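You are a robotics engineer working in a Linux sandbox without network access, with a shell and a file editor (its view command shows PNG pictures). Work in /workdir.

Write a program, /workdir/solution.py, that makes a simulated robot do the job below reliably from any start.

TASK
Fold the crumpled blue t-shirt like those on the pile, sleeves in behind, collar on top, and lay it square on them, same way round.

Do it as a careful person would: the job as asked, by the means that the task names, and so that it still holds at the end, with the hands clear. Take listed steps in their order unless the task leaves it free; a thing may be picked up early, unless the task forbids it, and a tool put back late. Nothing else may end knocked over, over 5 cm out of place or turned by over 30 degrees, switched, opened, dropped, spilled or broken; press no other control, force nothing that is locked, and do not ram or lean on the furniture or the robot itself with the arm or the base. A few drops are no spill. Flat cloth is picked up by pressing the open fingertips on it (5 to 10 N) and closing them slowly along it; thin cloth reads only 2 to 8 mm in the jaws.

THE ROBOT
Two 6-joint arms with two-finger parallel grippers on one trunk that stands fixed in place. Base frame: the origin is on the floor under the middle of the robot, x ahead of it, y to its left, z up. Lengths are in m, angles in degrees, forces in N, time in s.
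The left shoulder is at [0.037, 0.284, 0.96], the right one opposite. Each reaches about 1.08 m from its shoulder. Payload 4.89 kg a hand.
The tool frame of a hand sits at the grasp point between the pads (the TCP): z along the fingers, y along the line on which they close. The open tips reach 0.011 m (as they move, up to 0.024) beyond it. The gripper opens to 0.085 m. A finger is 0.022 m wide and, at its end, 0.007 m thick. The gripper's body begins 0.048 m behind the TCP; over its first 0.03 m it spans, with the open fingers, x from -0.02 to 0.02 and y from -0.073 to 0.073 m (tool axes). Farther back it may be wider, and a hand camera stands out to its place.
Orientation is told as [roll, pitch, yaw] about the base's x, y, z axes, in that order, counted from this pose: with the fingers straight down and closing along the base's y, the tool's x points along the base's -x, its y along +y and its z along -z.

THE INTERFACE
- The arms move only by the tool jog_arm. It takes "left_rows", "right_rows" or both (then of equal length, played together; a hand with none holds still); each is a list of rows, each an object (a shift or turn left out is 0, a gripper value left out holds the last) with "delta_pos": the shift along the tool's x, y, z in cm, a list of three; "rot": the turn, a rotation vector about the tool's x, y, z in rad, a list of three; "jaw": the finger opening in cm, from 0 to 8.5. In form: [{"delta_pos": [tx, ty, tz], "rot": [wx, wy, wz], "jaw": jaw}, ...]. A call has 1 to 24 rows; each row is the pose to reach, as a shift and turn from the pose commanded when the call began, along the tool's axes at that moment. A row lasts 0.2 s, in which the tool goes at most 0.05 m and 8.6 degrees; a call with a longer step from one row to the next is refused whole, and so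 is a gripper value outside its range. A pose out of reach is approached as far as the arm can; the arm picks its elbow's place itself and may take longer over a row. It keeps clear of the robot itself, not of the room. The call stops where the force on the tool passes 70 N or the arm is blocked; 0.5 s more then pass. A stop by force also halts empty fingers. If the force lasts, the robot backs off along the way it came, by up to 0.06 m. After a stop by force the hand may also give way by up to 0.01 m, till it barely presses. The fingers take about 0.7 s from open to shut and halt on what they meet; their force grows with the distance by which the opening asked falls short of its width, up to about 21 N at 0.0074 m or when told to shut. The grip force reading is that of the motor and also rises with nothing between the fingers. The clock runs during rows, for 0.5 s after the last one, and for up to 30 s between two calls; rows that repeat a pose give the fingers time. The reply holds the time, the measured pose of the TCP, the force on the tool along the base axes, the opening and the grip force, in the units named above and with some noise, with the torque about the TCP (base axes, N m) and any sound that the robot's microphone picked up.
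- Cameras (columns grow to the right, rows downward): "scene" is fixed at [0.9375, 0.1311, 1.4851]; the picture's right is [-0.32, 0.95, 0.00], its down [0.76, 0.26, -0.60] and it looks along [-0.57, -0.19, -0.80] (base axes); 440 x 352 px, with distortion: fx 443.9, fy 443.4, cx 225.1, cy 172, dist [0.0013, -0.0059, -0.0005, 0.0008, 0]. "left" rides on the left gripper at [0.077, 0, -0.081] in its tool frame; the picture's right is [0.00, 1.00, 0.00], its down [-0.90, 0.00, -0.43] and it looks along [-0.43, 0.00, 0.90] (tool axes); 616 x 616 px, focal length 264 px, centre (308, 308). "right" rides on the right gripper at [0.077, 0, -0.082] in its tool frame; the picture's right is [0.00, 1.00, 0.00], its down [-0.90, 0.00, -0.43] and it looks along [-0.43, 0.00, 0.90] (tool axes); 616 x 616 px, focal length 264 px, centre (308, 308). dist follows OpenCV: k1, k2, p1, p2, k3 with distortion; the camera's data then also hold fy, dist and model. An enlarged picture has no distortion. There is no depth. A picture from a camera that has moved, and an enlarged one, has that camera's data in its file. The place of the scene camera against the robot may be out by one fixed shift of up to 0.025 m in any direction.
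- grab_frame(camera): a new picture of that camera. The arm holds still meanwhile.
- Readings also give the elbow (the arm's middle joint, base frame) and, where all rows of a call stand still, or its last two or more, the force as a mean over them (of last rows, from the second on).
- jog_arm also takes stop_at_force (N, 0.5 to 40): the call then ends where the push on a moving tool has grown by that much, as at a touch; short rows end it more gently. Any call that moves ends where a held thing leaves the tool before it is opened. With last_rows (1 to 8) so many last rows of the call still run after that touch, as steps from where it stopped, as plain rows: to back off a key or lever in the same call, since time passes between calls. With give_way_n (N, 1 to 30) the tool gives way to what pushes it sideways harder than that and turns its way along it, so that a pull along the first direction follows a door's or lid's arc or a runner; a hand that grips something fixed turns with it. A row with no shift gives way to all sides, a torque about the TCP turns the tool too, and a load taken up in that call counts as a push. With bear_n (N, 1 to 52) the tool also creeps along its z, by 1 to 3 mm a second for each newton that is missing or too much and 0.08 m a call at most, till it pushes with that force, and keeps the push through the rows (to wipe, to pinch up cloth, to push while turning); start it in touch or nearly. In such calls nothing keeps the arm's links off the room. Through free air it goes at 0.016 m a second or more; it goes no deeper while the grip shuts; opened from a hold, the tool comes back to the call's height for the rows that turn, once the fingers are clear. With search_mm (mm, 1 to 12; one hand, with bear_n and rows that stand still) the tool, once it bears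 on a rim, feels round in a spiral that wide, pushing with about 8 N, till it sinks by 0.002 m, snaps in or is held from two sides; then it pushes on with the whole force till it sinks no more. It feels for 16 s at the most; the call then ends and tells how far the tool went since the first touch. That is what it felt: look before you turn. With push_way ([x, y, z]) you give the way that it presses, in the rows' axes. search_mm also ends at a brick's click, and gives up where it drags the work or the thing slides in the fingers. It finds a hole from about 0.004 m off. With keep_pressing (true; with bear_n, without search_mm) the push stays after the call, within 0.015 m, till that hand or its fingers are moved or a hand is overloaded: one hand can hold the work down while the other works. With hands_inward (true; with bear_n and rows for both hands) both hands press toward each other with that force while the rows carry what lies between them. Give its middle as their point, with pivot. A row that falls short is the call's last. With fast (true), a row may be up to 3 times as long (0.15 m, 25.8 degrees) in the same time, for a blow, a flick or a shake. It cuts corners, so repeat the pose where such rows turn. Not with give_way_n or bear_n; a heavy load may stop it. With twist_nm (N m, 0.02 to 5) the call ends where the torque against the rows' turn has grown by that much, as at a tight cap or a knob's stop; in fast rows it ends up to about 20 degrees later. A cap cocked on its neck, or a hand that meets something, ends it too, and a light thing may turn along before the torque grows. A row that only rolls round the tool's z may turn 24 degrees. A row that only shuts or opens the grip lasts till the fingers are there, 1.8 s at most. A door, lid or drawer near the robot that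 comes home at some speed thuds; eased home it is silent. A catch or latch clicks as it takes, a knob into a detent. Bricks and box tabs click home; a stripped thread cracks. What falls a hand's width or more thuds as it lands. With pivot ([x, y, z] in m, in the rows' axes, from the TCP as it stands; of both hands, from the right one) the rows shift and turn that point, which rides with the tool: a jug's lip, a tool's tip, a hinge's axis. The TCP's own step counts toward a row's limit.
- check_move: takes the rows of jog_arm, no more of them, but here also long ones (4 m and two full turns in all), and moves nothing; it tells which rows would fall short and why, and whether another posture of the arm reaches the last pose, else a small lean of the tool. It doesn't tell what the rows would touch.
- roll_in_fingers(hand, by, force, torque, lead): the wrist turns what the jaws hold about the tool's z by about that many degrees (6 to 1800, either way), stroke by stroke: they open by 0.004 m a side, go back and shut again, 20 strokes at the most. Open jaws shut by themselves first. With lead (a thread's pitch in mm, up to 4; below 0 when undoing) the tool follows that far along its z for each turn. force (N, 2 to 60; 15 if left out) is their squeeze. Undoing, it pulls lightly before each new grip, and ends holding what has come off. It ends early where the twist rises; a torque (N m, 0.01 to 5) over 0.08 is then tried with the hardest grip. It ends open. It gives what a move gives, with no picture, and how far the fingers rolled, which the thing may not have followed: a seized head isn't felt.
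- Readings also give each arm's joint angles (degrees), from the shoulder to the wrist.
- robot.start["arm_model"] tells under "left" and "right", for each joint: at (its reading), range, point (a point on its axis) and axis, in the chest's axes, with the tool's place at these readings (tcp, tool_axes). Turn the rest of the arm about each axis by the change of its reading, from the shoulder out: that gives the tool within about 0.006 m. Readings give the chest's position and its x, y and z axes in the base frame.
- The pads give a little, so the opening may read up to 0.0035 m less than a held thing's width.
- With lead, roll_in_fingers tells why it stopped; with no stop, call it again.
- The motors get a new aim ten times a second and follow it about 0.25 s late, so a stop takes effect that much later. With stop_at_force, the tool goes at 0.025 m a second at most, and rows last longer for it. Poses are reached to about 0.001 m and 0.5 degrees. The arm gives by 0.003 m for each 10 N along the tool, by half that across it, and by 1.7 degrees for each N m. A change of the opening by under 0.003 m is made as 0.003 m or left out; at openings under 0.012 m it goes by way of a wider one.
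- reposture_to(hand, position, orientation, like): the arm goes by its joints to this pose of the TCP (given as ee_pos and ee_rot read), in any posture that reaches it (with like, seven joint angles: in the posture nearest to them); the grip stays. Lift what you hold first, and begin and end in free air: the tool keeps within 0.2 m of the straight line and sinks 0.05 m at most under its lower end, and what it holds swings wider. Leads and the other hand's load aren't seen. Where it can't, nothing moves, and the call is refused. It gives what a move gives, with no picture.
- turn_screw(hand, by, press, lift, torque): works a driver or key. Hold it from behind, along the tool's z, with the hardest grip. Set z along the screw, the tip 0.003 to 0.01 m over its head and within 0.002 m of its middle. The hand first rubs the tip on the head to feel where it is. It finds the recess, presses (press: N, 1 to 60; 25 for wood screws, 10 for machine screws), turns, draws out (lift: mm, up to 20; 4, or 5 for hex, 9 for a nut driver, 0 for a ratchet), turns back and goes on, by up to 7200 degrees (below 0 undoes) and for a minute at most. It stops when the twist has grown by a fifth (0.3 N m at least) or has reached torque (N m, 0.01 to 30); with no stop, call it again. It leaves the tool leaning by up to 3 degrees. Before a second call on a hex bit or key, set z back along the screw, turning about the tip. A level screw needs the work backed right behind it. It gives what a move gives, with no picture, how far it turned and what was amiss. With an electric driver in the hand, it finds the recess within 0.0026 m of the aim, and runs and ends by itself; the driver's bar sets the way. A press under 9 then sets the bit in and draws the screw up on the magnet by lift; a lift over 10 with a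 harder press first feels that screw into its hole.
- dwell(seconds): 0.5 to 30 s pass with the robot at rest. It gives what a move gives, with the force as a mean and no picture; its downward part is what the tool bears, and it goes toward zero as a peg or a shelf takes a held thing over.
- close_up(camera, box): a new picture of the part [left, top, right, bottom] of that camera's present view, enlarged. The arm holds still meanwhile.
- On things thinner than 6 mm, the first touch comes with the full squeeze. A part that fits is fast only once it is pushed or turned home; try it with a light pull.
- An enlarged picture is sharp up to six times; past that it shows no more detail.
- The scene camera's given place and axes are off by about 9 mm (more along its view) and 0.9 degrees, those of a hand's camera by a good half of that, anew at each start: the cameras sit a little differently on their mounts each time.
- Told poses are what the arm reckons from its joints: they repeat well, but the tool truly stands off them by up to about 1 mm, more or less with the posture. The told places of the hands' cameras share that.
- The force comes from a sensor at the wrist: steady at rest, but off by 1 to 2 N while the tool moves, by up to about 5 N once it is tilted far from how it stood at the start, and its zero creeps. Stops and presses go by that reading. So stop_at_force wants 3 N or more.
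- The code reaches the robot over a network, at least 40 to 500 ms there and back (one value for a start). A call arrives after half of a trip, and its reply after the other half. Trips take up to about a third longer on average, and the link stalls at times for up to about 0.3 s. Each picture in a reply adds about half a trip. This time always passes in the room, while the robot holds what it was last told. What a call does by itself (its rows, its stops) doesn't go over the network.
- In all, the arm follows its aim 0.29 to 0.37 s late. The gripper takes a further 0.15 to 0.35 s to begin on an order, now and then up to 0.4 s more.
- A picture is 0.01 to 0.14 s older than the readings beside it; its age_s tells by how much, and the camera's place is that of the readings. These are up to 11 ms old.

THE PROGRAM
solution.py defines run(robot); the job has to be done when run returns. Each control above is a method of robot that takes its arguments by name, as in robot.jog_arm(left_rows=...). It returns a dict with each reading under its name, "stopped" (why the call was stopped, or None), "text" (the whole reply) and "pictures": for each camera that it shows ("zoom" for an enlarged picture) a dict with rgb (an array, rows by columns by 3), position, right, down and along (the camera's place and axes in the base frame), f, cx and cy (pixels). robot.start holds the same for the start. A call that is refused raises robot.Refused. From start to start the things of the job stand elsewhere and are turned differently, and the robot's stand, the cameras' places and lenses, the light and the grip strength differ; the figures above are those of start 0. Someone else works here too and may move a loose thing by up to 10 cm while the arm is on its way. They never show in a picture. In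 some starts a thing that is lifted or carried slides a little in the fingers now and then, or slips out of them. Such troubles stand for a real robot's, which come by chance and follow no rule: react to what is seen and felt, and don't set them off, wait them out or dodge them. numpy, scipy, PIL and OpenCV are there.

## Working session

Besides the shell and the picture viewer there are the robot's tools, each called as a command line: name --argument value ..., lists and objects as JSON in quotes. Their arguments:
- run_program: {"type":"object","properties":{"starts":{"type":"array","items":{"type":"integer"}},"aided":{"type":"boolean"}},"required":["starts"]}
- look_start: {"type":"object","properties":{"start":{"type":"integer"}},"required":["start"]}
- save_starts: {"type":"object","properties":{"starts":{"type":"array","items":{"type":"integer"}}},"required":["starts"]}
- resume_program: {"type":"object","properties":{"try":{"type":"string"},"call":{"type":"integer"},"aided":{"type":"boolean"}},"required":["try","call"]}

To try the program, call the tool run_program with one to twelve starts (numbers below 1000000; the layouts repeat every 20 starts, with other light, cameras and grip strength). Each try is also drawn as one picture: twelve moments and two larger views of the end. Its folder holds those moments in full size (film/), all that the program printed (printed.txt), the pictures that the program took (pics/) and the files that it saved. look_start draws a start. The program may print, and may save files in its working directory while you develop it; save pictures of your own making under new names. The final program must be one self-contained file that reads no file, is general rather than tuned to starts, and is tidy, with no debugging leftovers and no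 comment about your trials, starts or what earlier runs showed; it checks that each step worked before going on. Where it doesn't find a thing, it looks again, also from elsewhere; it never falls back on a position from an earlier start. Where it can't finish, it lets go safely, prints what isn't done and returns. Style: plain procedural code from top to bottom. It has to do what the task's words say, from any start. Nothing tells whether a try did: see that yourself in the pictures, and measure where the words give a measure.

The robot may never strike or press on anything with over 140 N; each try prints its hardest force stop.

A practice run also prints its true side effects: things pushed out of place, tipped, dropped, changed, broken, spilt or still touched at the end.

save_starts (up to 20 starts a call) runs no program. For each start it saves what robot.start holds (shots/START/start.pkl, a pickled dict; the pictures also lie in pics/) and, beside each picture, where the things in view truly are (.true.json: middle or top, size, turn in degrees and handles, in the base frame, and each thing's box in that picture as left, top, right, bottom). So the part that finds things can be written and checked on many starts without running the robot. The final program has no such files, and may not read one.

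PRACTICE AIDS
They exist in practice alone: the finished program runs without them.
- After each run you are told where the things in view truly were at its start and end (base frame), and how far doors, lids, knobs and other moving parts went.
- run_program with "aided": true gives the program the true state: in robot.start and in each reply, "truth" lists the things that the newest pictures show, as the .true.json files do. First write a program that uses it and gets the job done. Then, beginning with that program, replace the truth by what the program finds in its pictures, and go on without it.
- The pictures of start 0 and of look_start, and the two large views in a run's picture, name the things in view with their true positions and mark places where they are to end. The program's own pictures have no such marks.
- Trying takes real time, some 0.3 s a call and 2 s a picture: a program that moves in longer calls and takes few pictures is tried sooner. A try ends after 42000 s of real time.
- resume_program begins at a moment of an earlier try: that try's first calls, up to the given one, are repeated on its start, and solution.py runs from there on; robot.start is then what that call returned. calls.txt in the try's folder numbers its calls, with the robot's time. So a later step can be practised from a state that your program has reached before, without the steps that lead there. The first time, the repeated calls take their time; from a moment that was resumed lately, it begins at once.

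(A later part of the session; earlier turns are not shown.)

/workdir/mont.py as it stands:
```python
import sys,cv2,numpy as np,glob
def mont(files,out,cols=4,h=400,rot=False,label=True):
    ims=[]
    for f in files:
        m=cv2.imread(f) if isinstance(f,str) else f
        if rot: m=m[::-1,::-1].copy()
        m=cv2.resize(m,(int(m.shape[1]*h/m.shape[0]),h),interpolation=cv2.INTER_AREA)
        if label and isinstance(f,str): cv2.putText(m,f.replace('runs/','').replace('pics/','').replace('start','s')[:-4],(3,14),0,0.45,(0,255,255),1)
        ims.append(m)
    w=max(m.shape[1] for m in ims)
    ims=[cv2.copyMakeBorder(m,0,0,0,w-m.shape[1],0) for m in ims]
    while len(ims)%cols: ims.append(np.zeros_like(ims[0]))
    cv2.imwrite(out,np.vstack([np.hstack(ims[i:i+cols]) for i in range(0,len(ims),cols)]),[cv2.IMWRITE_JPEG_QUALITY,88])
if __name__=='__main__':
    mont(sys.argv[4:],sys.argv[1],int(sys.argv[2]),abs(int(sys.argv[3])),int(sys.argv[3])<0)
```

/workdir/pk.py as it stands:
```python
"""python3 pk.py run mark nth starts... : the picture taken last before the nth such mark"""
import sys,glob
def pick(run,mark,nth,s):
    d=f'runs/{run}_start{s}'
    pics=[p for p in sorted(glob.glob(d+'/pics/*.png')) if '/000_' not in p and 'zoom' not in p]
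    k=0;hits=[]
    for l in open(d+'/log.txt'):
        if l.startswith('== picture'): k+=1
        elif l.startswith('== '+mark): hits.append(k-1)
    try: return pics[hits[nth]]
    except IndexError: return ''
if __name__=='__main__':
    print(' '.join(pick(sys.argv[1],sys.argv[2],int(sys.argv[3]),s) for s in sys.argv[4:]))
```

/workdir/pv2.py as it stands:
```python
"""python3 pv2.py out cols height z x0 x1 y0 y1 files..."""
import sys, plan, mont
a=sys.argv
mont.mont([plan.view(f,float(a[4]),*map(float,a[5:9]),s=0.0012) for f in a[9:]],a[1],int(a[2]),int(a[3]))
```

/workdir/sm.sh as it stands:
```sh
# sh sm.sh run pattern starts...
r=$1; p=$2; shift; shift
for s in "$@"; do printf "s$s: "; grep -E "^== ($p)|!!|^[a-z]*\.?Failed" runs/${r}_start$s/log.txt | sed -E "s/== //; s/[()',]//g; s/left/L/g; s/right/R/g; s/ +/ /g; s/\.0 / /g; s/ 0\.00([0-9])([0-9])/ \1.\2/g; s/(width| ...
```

```bash
cd /workdir; sh sm.sh 019 'held|FAILED|span|shoulder|front|edge|stack|far|tight' 24 25 26 27 28 29 30 31 32 33 34 35; python3 pv2.py v/a.jpg 3 480 0.79 0.40 0.84 0.11 0.55 $(python3 pk.py 019 edge 0 24 25 26 27 28 29 30 31 34)
```

```text
s24: shoulder [ 0.591 -0.122] 32.7 0.0156 172;held L 2.4 27.6;held R 3.6 27.7;span 0.744 l3:0.029 r1:0.038;shoulder [ 0.652 -0.008] 46.6 5.3 0;held R 3.2 24.4;far [ 0.906 -0.002] [-0.01 -0. ];held L 3.6 18.0;span 0.45 l3:0.141 r2:0.157;front [-0.017 -0.005] -4.5 0.178 0.118;held L 3.6 27.7 R 3.2 20.4;span 0.443 l3:0.267 r1:0.274;front [-0.069 -0.013] 2 0.181 0.121;held L 6.5 22.4 R 4.8 27.2;front [-0.084 0.029] 2 0.181 0.125;held L 4.4 27.5 R 4.8 27.5;front [-0.084 -0.017] -0.5 0.17 0.129;edge 1 0.156 0.16;edge -1 0.144 0.146;stack [0.597 0.335] 1.5 [0.306 0.389];stack [0.695 0.337] 0 [0.306 0.386];stack [0.697 0.557] -1.6 [0.307 0.389];

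s25: shoulder [ 0.599 -0.115] 32.4 0.0185 63;held L 3.2 44.6;held R 2.2 45.2;span 0.673 l3:0.038 r1:0.026;shoulder [ 0.727 -0.028] 53.4 0.005 0;held R 3.2 45.0;far [0.974 0.003] [-0.008 -0.001];held L 3.2 44.9;span 0.445 l3:0.120 r2:0.152;front [-0.009 -0.03 ] -1.4 0.18 0.115;held L 3.6 45 R 3.2 44.8;span 0.447 l3:0.269 r2:0.267;front [-0.073 -0.022] -0.9 0.178 0.124;held L 6.5 17.9 R 4.7 29.0;front [-0.082 0.028] -0.9 0.174 0.125; !! stopped: stopped in row 3 L hand: the held thing L the tool; the commanded pose is now the measured one;held L 3.2 44.6 R 3.2 36.6;front [-0.085 -0.008] -1.9 0.172 0.126;edge 1 0.137 0.142;edge -1 0.147 0.15;stack [0.603 0.34 ] 0.6 [0.291 0.368];stack [0.709 0.342] 4.3 [0.292 0.366]; !! stopped: stopped in row 13 L hand: the held thing L the tool; the commanded pose is now the measured one;FAILED an arm could not follow its path;stack [0.682 0.576] 13.8 [0.294 0.367];

s26: shoulder [ 0.594 -0.122] 32.4 0.0153 136;held L 2.8 25.9;held R 1.5 28.1;held R 2.4 24.7;span 0.778 l3:0.028 r1:0.025;shoulder [ 0.648 -0.001] 50.6 3.3 0;held R 2.8 25.7;far [0.921 0.048] [-0.011 -0.012];held L 3.6 27.8;span 0.41 l3:0.174 r2:0.170;front [-0.001 0.018] -0.6 0.178 0.121;held L 4.1 28.2 R 3.2 27.7;span 0.449 l3:0.245 r2:0.253;front [-0.094 -0.027] 0.4 0.182 0.12;held L 6.9 20.2 R 4.3 27.5;front [-0.09 0.035] 0.4 0.178 0.123;held L 0.006 27.4 R 4.8 28.3;front [-0.088 -0.001] -0.1 0.179 0.124;edge 1 0.154 0.157;edge -1 0.139 0.142;stack [0.606 0.346] 3.6 [0.299 0.361];stack [0.715 0.356] 4 [0.3 0.36];stack [0.696 0.583] 5.3 [0.3 0.359];

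s27: shoulder [ 0.589 -0.115] 32.4 0.0172 157;held L 2.4 36.3;held R 4.1 38.9;span 0.739 l3:0.034 r1:0.036;shoulder [ 0.653 -0.02 ] 46.5 5.3 0;held R 0.002 38.2;far [ 0.909 -0.012] [-0.001 -0.002];held L 3.2 39.4;span 0.45 l3:0.127 r2:0.170;front [-0.03 0.001] -8.8 0.173 0.118;held L 3.2 38.7 R 3.6 39.0;span 0.427 l3:0.253 r1:0.267;front [-0.068 -0.027] 2.2 0.178 0.121;held L 0.006 19.9 R 4.3 38.7;front [-0.083 0.034] 1.2 0.176 0.123;held L 3.2 38.3 R 4.8 25.8;front [-0.083 0.01 ] -0.8 0.179 0.123;edge 1 0.149 0.152;edge -1 0.141 0.144;stack [0.59 0.337] 1.4 [0.295 0.401];stack [0.684 0.342] 2.1 [0.294 0.394]; !! stopped: stopped in row 12 L hand: the held thing L the tool; the commanded pose is now the measured one;FAILED an arm could not follow its path;stack [0.681 0.553] 2.1 [0.295 0.396];

s28: shoulder [ 0.6 -0.122] 32.4 0.0155 154;held L 3.2 17.4;held R 2.8 21.2;span 0.773 l3:0.029 r1:0.028;shoulder [ 0.665 -0.011] 48.2 3.1 0;held R 2.8 18.5;far [0.944 0.031] [-0.004 -0.003];held L 2.4 21.1;span 0.417 l3:0.186 r2:0.176;front [-0.05 0.004] -1.9 0.179 0.12;held L 3.6 20.6 R 3.6 20.6;span 0.433 l3:0.255 r2:0.246;front [-0.088 -0.031] 1.6 0.179 0.12;held L 6.8 10 R 4.8 20.6;front [-0.09 0.028] -0.4 0.178 0.122;held L 4.8 20.8 R 5.2 20.5;front [-0.089 -0.01 ] -2.4 0.173 0.126;edge 1 0.141 0.142;edge -1 0.145 0.149;stack [0.614 0.32 ] 3.4 [0.293 0.368];stack [0.72 0.338] 3.5 [0.293 0.365];stack [0.717 0.512] 0 [0.292 0.366];

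s29: shoulder [ 0.594 -0.121] 32.4 0.0154 171;held L 2.7 21.4;held R 0.002 22.1;span 0.778 l3:0.029 r1:0.035;shoulder [0.645 0.016] 49 2.1 0;held R 3.2 21.3;far [0.913 0.051] [-0.017 -0.023];held L 2.4 21.5;span 0.422 l3:0.169 r2:0.173;front [-0.007 0.026] -2.6 0.184 0.12;held L 2.7 18.1 R 4.1 21.8;span 0.442 l3:0.239 r2:0.253;front [-0.1 -0.024] 0.4 0.184 0.123;held L 4.8 21.7 R 4.8 21.9;front [-0.094 0.041] 0.9 0.18 0.126;held L 4.8 21.7 R 0.006 21.9;front [-0.093 -0.008] 0.4 0.176 0.127;edge 1 0.147 0.148;edge -1 0.144 0.146;stack [0.609 0.338] 2.7 [0.294 0.36 ];stack [0.698 0.339] 2 [0.295 0.362];stack [0.685 0.577] 4.7 [0.295 0.363];

s30: shoulder [ 0.589 -0.122] 36.4 0.0163 173;held L 0.4 35.7;held L 3.2 41.1;held R 1.9 40.6;span 0.779 l3:0.026 r1:0.022;shoulder [ 0.67 -0.005] 53 3.3 1;held R 1.9 41.1;far [0.936 0.049] [-0.01 -0.011];held L 3.6 40.5;span 0.41 l3:0.185 r2:0.182;front [-0.016 0.044] -4.2 0.178 0.119;held L 3.6 41.1 R 3.6 41.3;span 0.457 l3:0.260 r2:0.267;front [-0.09 -0.017] -1.7 0.18 0.124;held L 4.8 40.9 R 4.8 41.2;front [-0.083 0.04 ] 1.8 0.182 0.125;held L 6.7 14.3 R 6.7 18.3;front [-0.084 -0.011] 0.3 0.177 0.126;edge 1 0.155 0.157;edge -1 0.139 0.142;stack [0.598 0.344] 3 [0.299 0.382];stack [0.694 0.355] 3 [0.299 0.382];stack [0.684 0.561] 1.3 [0.3 0.38];

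s31: shoulder [ 0.594 -0.122] 32.4 0.0157 46;held L 0 30.4;held L 3.9 36.6;held R 3.1 36.7;span 0.628 l1:0.133 r2:0.313;shoulder [ 0.645 -0.085] 63.6 0.016 1;held L 2.3 36.7;held R 2.1 37.1;span 0.778 l3:0.044 r1:0.021;shoulder [0.68 0.022] 54.1 2.6 0;held R 2.1 36.5;far [0.949 0.086] [-0.005 -0.012];held L 4.4 36.8;span 0.41 l3:0.188 r2:0.186;front [-0.042 0.016] -2.2 0.18 0.122;held L 3.1 36.8 R 2.9 31.1;span 0.447 l3:0.257 r2:0.237;front [-0.089 -0.034] -1.7 0.184 0.122;held L 6.5 18.1 R 6.5 18.1;front [-0.09 0.034] -1.7 0.18 0.125;held L 4.7 28.9 R 4.7 36.7;front [-0.089 0.001] -1.7 0.182 0.125;edge 1 0.144 0.146;edge -1 0.144 0.148;stack [0.617 0.334] 2 [0.294 0.363];stack [0.72 0.339] 3.1 [0.293 0.365]; !! stopped: stopped in row 13 L hand: the held thing L the tool; the commanded pose is now the measured one;FAILED an arm could not follow its path;stack [0.706 0.569] 4.8 [0.295 0.363];

s32: shoulder [ 0.591 -0.113] 32.4 0.0176 162;held L 1.8 25.3;held R 2.4 25.0;span 0.779 l3:0.312 r0:0.137;shoulder [ 0.648 -0.1 ] 33.2 8.7 0;held L 3.5 19.7;held R 3.2 24.9;span 0.779 l2:0.030 r0:0.025;shoulder [ 0.641 -0.005] 55.1 3.2 711;held L 3.2 20.9;held R 0 18.4;held R 2.8 24.7;span 0.779 l3:0.028 r1:0.024;shoulder [0.667 0.015] 53.1 2.8 0;held R 2.8 24.6;far [0.94 0.079] [-0.004 -0.005];held L 2.4 25.2;span 0.41 l3:0.195 r2:0.162;front [-0.041 -0.006] -3 0.178 0.116;held L 3.2 24.6 R 2.4 25.1;held R 4.6 24.5;span 0.429 l3:0.276 r2:0.261;front [-0.1 -0.046] -3 0.182 0.123;held L 5.9 24.7 R 4.9 24.8;front [-0.091 0.037] -4.5 0.184 0.122;

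s33: shoulder [ 0.597 -0.117] 32.4 0.0173 173;held L 0 20.4;held L 0 20.9;held L 0.002 25.5;held R 3.6 25.3;span 0.708 l1:0.169 r3:0.017;shoulder [ 0.629 -0.017] 53.7 0.0127 1689;held L 3.2 25.8;held R 2.8 24.7;span 0.771 l2:0.027 r0:0.029;shoulder [ 0.708 -0.122] 38.7 0.02 17;held L 1.2 24.0;held L 2.4 22.7;held R 3.2 25.9;span 0.753 l1:0.027 r3:0.101;shoulder [ 0.589 -0.053] 34.6 0.0109 0;held L 3.6 25.9;held R 2.4 20.0;span 0.779 l2:0.027 r0:0.020;shoulder [ 0.686 -0.122] 37.7 0.02 16;held L 1.6 22.1;held L 2.4 25.9;held R 3.6 25.9;span 0.779 l1:0.023 r3:0.019;shoulder [ 0.609 -0.072] 46.7 0.0137 599;held L 3.2 21.0;held R 2.8 25.9;span 0.779 l2:0.030 r0:0.027;shoulder [ 0.644 -0.035] 47 2.4 422;

s34: shoulder [ 0.594 -0.122] 32.4 0.0157 186;held L 2.8 38.1;held R 2.1 37.6;span 0.771 l3:0.028 r1:0.028;FAILED forced slip;shoulder [ 0.598 -0.122] 57.9 0.0144 0;held L 2.8 37.9;held R 2.1 34.3;span 0.686 l2:0.124 r0:0.014;shoulder [ 0.714 -0.018] 45.8 2.4 1507;held L 2.8 37.5;held R 1.6 33.0;held R 2.1 37.4;span 0.779 l3:0.025 r1:0.022;shoulder [ 0.676 -0.003] 53.7 4.2 0;held R 2.3 28.8;far [0.949 0.065] [-0.005 -0.005];held L 2.3 35.7;span 0.408 l3:0.191 r2:0.189;front [-0.045 0.001] -2.6 0.182 0.121;held L 3.7 37.3 R 1.6 38.3;held R 1.6 37.8;held R 1.6 36.2;span 0.454 l3:0.271 r2:0.289;front [-0.07 -0.038] -0.1 0.186 0.121;held L 4.8 38.3 R 4.4 37.6;front [-0.081 0.042] 1.4 0.181 0.127;held L 4.4 38 R 4.4 24.9;

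s35: shoulder [ 0.582 -0.121] 36.1 0.016 146;held L 3.2 21.4;held R 4.3 21.4;span 0.717 l3:0.022 r1:0.028;shoulder [0.636 0.007] 50.5 6.2 0;held R 3.2 21.9;far [0.908 0.054] [-0.004 -0.006];held L 2.3 21.5;FAILED forced slip;shoulder [ 0.774 -0.092] 33.3 0.0159 387;held L 2.3 20.9;held R 4.9 22.1;span 0.779 l1:0.094 r3:0.261;shoulder [ 0.652 -0.1 ] 32.6 0.01 879;held L 0.002 20.8;held R 4.3 22.0;span 0.755 l0:0.108 r2:0.206;shoulder [ 0.598 -0.11 ] 50.1 9.7 0;held L 0.002 20.8;held R 2.3 21.3;span 0.765 l3:0.033 r1:0.034;shoulder [ 0.652 -0.122] 37.4 0.0194 0;held L 2.3 20.7;held R 3.2 21.5;span 0.65 l1:0.231 r3:0.035;
```

View /workdir/v/a.jpg

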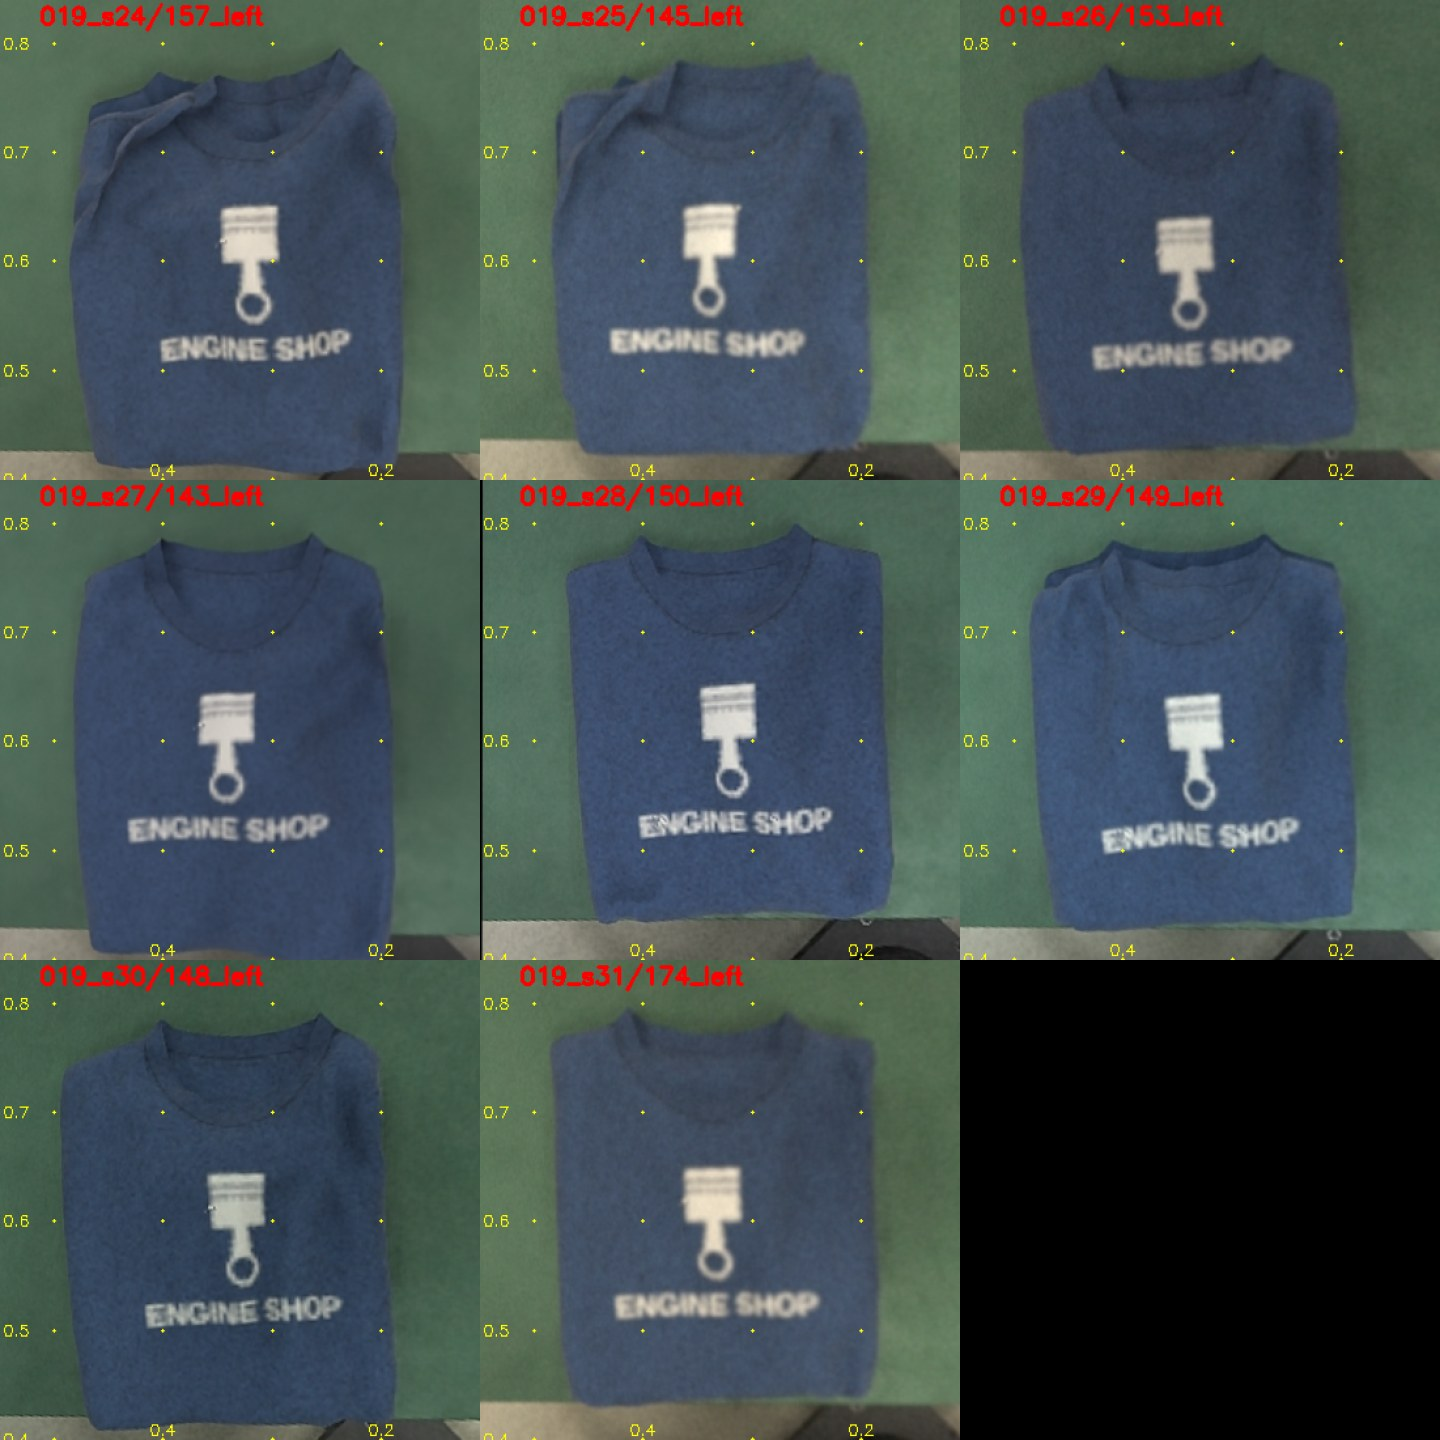

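```bash
cd /workdir && F=""; for s in 24 25 27 26; do F="$F $(python3 pk.py 019 shoulder 1 $s) $(python3 pk.py 019 far 0 $s)"; done; python3 pv2.py v/a.jpg 4 520 0.746 0.36 1.1 -0.2 0.45 $F; F=""; for s in 24 25 27 32; do for n in 0 1 2; do F="$F $(python3 pk.py 019 front $n $s)"; done; done; python3 pv2.py v/b.jpg 3 440 0.78 0.36 0.92 -0.02 0.64 $F;  for s in 24 25 27 32; do grep -E "^== (shape|side)" runs/019_start$s/log.txt | sed 's/== //' | tr '\n' ' ' | sed 's/shape/\n  /g'; echo; done
```

```text
   ([[179, -237], [156, 222], [-189, 210], [-237, -230]], 0.802) side 0.209 0.166 side 0.219 0.17 
   ([[84, -294], [75, 213], [-178, 180], [-191, -270]], 0.817) 
   ([[71, -267], [136, 147], [-183, 136], [-203, -237]], 0.822) 
   ([[159, -136], [125, 126], [-176, 129], [-196, -130]], 0.826) 

   ([[175, -220], [177, 185], [-209, 208], [-220, -237]], 0.812) side 0.211 0.196 side 0.204 0.14 
   ([[104, -251], [83, 215], [-181, 192], [-187, -259]], 0.809) 
   ([[35, -260], [145, 143], [-186, 134], [-196, -208]], 0.822) 
   ([[156, -130], [134, 139], [-187, 121], [-184, -127]], 0.831) 

   ([[173, -219], [161, 243], [-217, 210], [-219, -210]], 0.807) side 0.197 0.154 side 0.219 0.182 
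   ([[107, -303], [87, 228], [-184, 185], [-187, -261]], 0.807) 
   ([[75, -258], [158, 146], [-192, 140], [-217, -207]], 0.812) 
   ([[157, -131], [151, 138], [-184, 131], [-209, -127]], 0.829) 

   ([[180, -207], [156, 172], [-178, 230], [-211, -219]], 0.808) side 0.219 0.169 side 0.21 0.167 
   ([[112, -257], [74, 234], [-181, 193], [-192, -253]], 0.804) 
   ([[33, -291], [165, 147], [-168, 153], [-184, -178]], 0.804) 
```

View /workdir/v/a.jpg

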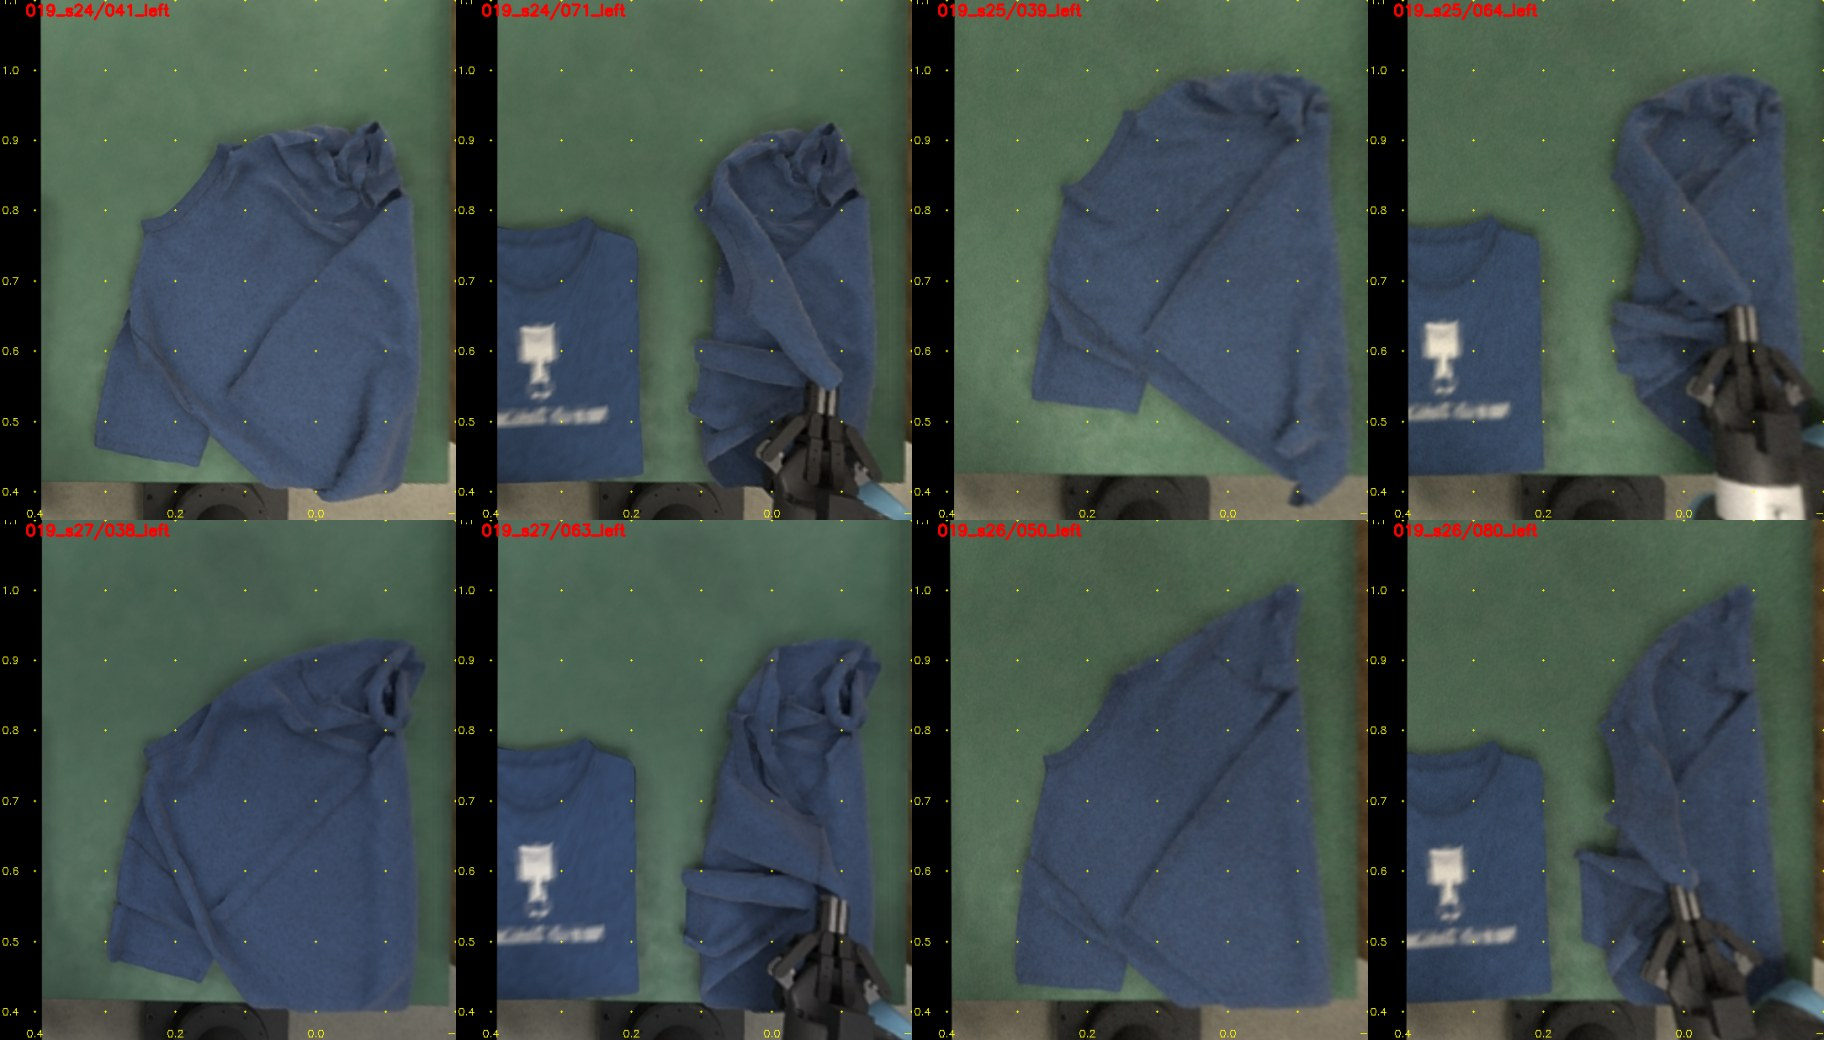

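View /workdir/v/b.jpg

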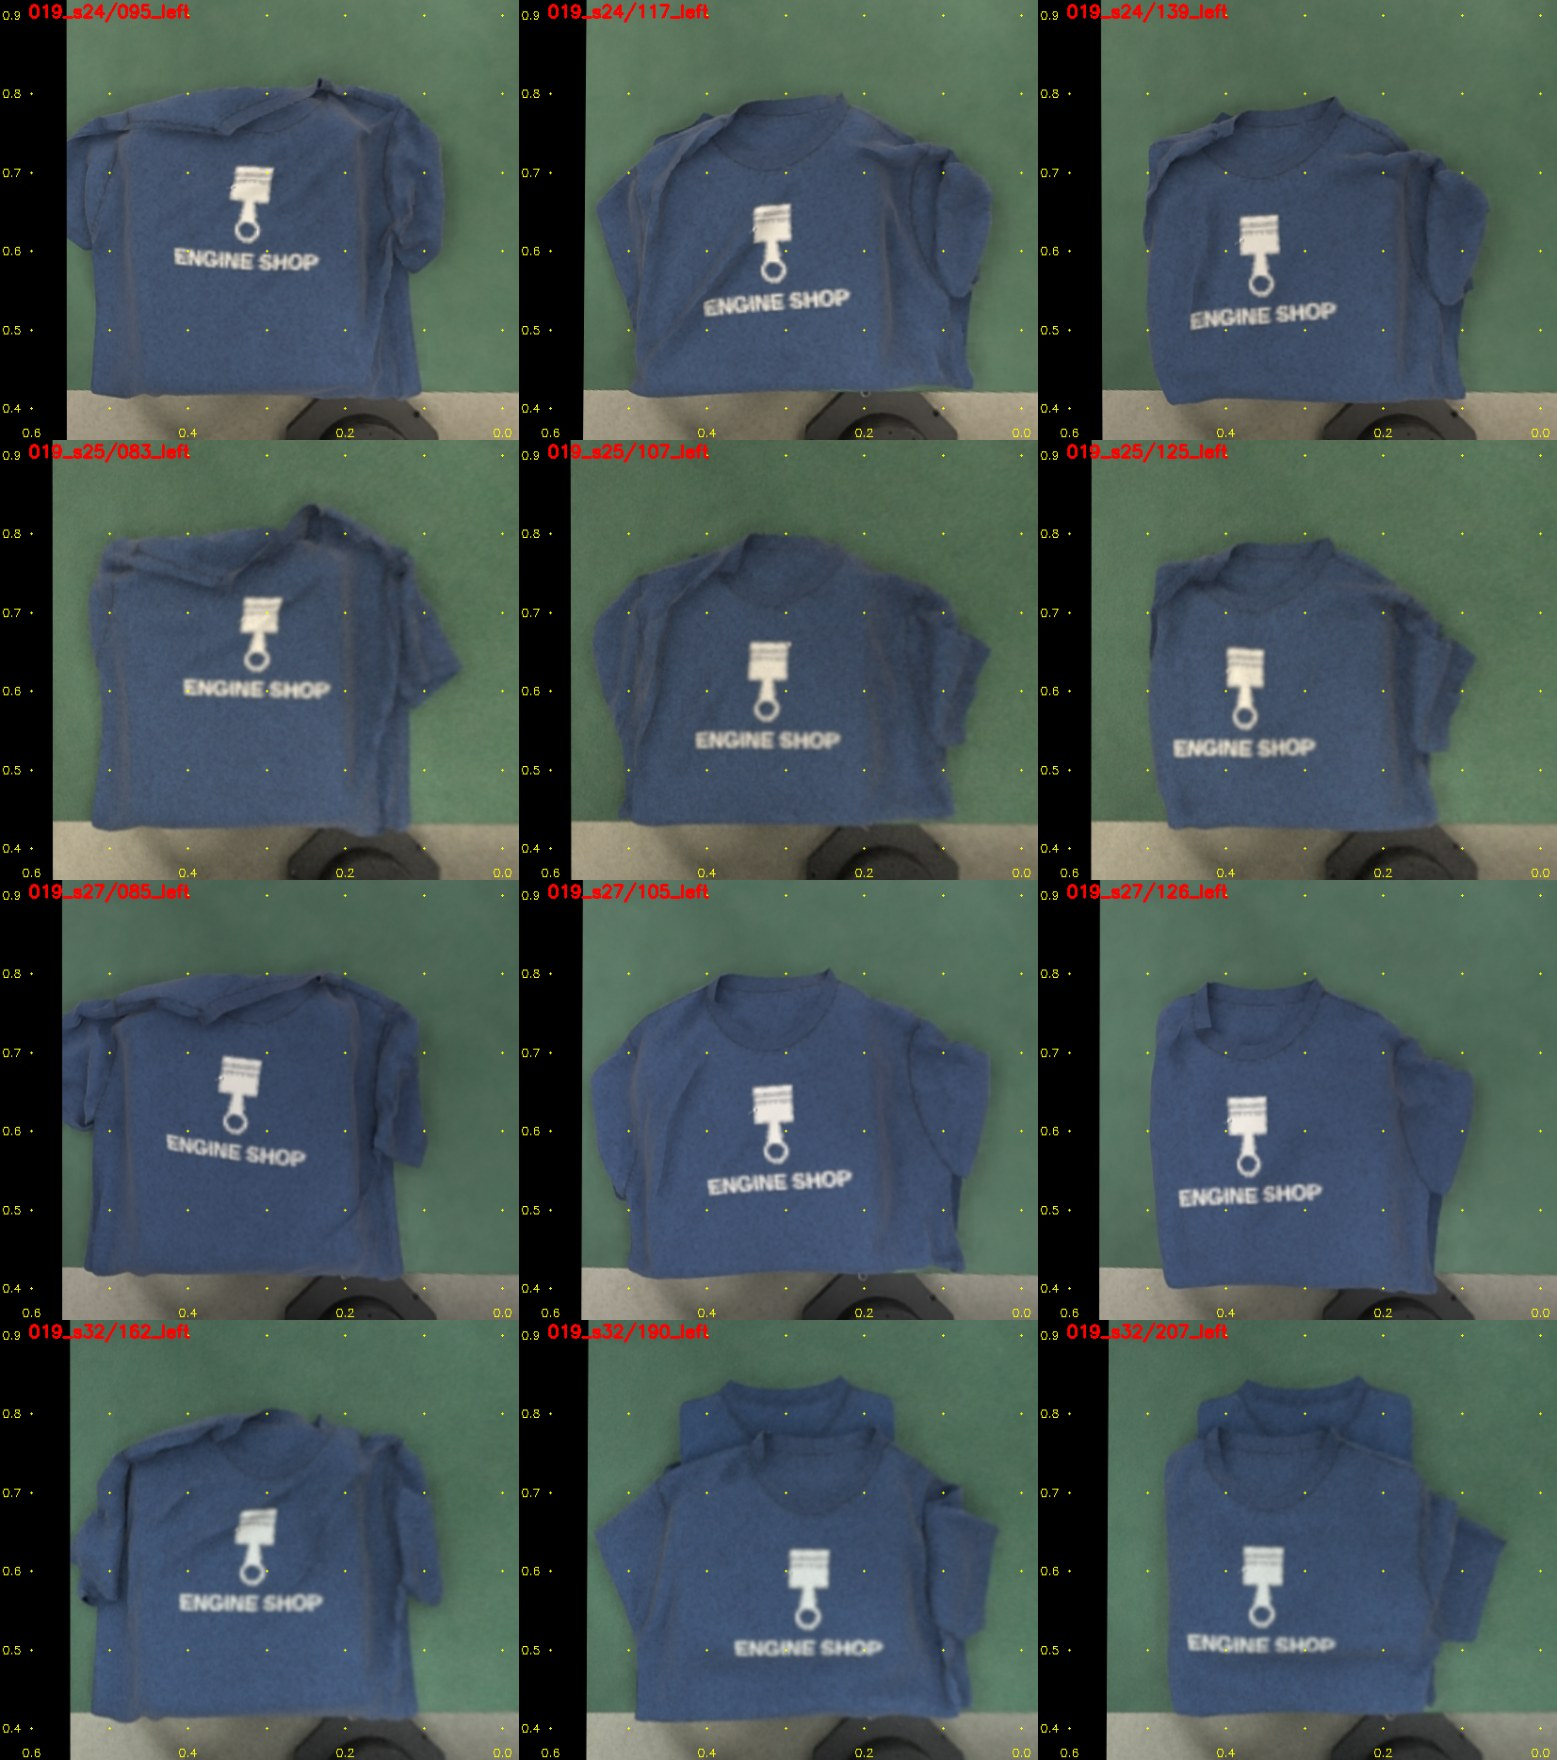

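```bash
cd /workdir && ls runs/019_start32/ runs/019_start32/pics | head -60; awk '/^== front/{n++} n==1' runs/019_start32/log.txt | grep -v "^     T" | sed -E 's/ w=[0-9]+//; s/0\.([0-9]{3})[0-9]/.\1/g' | cut -c1-200
```

```text
runs/019_start32/:
calls.txt
film
film.png
log.txt
pics
printed.txt
solution.py

runs/019_start32/pics:
000_left.json
000_left.png
000_right.json
000_right.png
000_scene.json
000_scene.png
006_left.json
006_left.png
008_left.json
008_left.png
020_right.json
020_right.png
044_left.json
044_left.png
061_right.json
061_right.png
081_left.json
081_left.png
098_right.json
098_right.png
122_left.json
122_left.png
131_left.json
131_left.png
135_left.json
135_left.png
140_left.json
140_left.png
142_left.json
142_left.png
162_left.json
162_left.png
190_left.json
190_left.png
207_left.json
207_left.png
== front [-0.041 -0.006] -3.0 0.178 0.116
== shape ([[180, -207], [156, 172], [-178, 230], [-211, -219]], 0.808)
== side 0.219 0.169
== side 0.21 0.167
#116 t=345.5 l:[.469, .514, .814] a(-90,0) F[0.3, -0.2, 0.4] w45.1 g0.1 r:[.475, .126, 0.815] a(90,-0) F[0.3, -0.1, 0.4] w45.1 g0.1 
#117 t=349.2 l:[.475, .515, .764] a(-90,0) F[0.0, -0.6, 2.8] w45.5 g0.1 r:[.474, .125, .815] a(90,0) F[-0.1, -0.4, 0.4] w45.1 g0.0 
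== pinch left [0.475 0.516] ((-90.0), (0.0)) z .000
#118 t=352.8 l:[.475, .515, .764] a(-90,0) F[0.2, -0.6, 1.1] w45.1 g0.3 r:[.474, 0.127, .765] a(90,0) F[-0.2, -0.2, 2.6] w45.1 g0.8 
== pinch right [0.475 0.126] ((90.0), (0.0)) z .002
#119 t=355.9 l:[.475, .515, .766] a(-90,-0) F[-11.9, -9.4, 57.7] w4.6 g4.0 r:[0.475, .127, .768] a(90,0) F[-1.2, 0.5, 10.2] w7.7 g8.3 
#120 t=361.6 l:[.475, .515, .766] a(-90,-0) F[-0.1, -0.7, 3.7] w4.6 g3.7 r:[0.475, .127, 0.768] a(90,0) F[-1.4, 0.6, 11.3] w7.7 g9.2 
== grip ('left', .004, 3.7, 3.7) ('right', .007, 9.2, 11.3)
#121 t=364.0 l:[.475, .515, .767] a(-90,-0) F[0.1, -0.6, 0.9] w8.8 g0.1 r:[0.475, .127, .768] a(90,0) F[-0.1, 0.1, 2.4] w11.9 g0.1 
#122 t=369.8 l:[.475, .515, .767] a(-90,-0) F[-0.3, -0.9, 0.7] w3.2 g24.4 r:[.474, .127, .769] a(90,0) F[-0.1, 0.0, 2.3] w4.6 g5.1 
== grip ('left', .003, 24.4, 0.7) ('right', .004, 5.1, 2.3)
#123 t=370.9 l:[.475, .515, .767] a(-90,-0) F[-0.2, -0.9, 0.9] w3.2 g25.2 r:[.474, .127, .768] a(90,0) F[-0.1, -0.3, 2.3] w8.4 g0.1 
#124 t=372.9 l:[.475, .515, .767] a(-90,-0) F[-0.2, -0.9, 1.0] w3.2 g25.4 r:[.475, .127, .769] a(90,0) F[-0.5, 0.2, 2.2] w2.4 g24.9 
== grip ('left', .003, 25.4, 1.0) ('right', .002, 24.9, 2.2)
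#125 t=373.9 l:[.476, 0.516, .775] a(-90,-0) F[0.8, -0.5, 0.0] w3.2 g24.6 r:[.474, .126, .776] a(90,-0) F[0.0, -0.1, 0.2] w2.4 g25.1 
== held ('left', .003, 24.6) ('right', .002, 25.1)
#126 t=375.6 l:[.476, .515, .775] a(-90,-0) F[0.6, -0.5, 0.0] w3.2 g25.1 r:[.474, .126, .776] a(90,-0) F[0.3, 0.0, 0.9] w50.8 g0.1 
#127 t=377.4 l:[.476, .515, .775] a(-90,-0) F[0.8, -0.5, 0.0] w3.2 g24.7 r:[0.475, 0.127, .765] a(90,-0) F[0.2, 0.0, 2.8] w50.8 g0.5 
== pinch right [0.475 0.126] ((90.0), (0.0)) z .001
#128 t=380.6 l:[.476, .515, .775] a(-90,-0) F[0.6, -0.5, 0.2] w3.2 g24.2 r:[.474, .127, .767] a(90,0) F[0.0, 0.0, 15.7] w7.3 g8.3 
#129 t=386.3 l:[.476, .515, .775] a(-90,-0) F[0.7, -0.4, 0.2] w3.2 g25.2 r:[.474, .127, .767] a(90,0) F[-0.1, 0.1, 15.7] w7.3 g8.3 
== grip ('right', .007, 8.3, 15.7)
#130 t=388.4 l:[.476, .515, .775] a(-90,-0) F[0.6, -0.6, 0.1] w3.2 g25.1 r:[.474, .127, .768] a(90,0) F[0.2, 0.2, 2.7] w11.2 g0.1 
#131 t=390.6 l:[.476, .515, .775] a(-90,-0) F[0.4, -0.7, 0.1] w3.2 g24.7 r:[.474, .127, 0.769] a(90,1) F[-1.2, 0.5, 2.8] w4.9 g24.9 
== grip ('right', .004, 24.9, 2.8)
#132 t=391.5 l:[.476, .515, .775] a(-90,-0) F[0.4, -0.4, 0.0] w3.2 g24.4 r:[.474, .126, .774] a(90,0) F[-0.5, 0.1, 0.5] w4.6 g24.5 
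== held ('right', .004, 24.5)
#133 t=394.9 l:[.621, .485, 1.1888] a(-90,-0) F[0.4, -0.9, -0.5] w3.2 g25.1 r:[.640, .095, 1.1896] a(140,-30) F[-0.8, 1.0, 0.5] w4.6 g24.7 
#134 t=397.7 l:[.621, .483, 1.1884] a(-90,0) F[-0.2, -2.9, -0.7] w3.2 g24.9 r:[.642, 0.055, 1.1906] a(140,-30) F[-0.9, 2.9, 0.6] w4.6 g24.6 
== span 0.429 l3:0.276 r2:0.261
#135 t=403.9 l:[.420, .490, .810] a(-90,0) F[0.7, -1.3, 0.7] w3.2 g24.8 r:[.443, .067, .809] a(90,-0) F[0.6, 0.8, 0.2] w3.8 g24.9 
#136 t=405.4 l:[.420, 0.49, .811] a(-90,-0) F[0.6, -0.2, 0.6] w25.2 g0.1 r:[.443, .067, .809] a(90,-0) F[0.6, 0.1, 0.2] w24.8 g0.0 
#137 t=406.6 l:[.420, .490, .885] a(-90,-0) F[0.7, 0.1, -0.1] w25.2 g0.0 r:[.443, 0.068, .883] a(90,-0) F[0.2, 0.3, 0.1] w24.8 g0.0 
#138 t=409.0 l:[.420, .490, 0.886] a(-90,0) F[0.1, 0.1, 0.2] w25.2 g0.0 r:[0.288, -.158, 1.0804] a(30,0) F[0.3, 0.3, 0.4] w24.8 g0.1 
#139 t=411.1 l:[.580, .226, 1.2586] a(-90,-0) F[0.6, 0.3, 0.4] w85.1 g0.0 r:[.288, -.158, 1.0803] a(30,0) F[-0.2, 0.0, 0.6] w24.8 g0.0 
== picture
```

```bash
cd /workdir && ls runs/019_start32/film; sed -n '160,192p' runs/019_start32/calls.txt | cut -c1-140; grep -n "!!" runs/019_start32/log.txt | cut -c1-200;  python3 mont.py v/a.jpg 3 420 $(ls runs/019_start32/film/*.png | tail -6) 
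```

```text
00_0s.png
01_24s.png
02_43s.png
03_75s.png
04_102s.png
05_136s.png
06_165s.png
07_209s.png
08_267s.png
09_331s.png
10_391s.png
11_461s.png
160 437.3 s jog_arm
161 438.3 s jog_arm
162 441.6 s jog_arm
163 445.2 s jog_arm
164 446.8 s jog_arm
165 448.0 s jog_arm
166 451.5 s jog_arm
167 453.9 s jog_arm
168 454.2 s grab_frame
169 458.9 s jog_arm
170 461.2 s jog_arm
```

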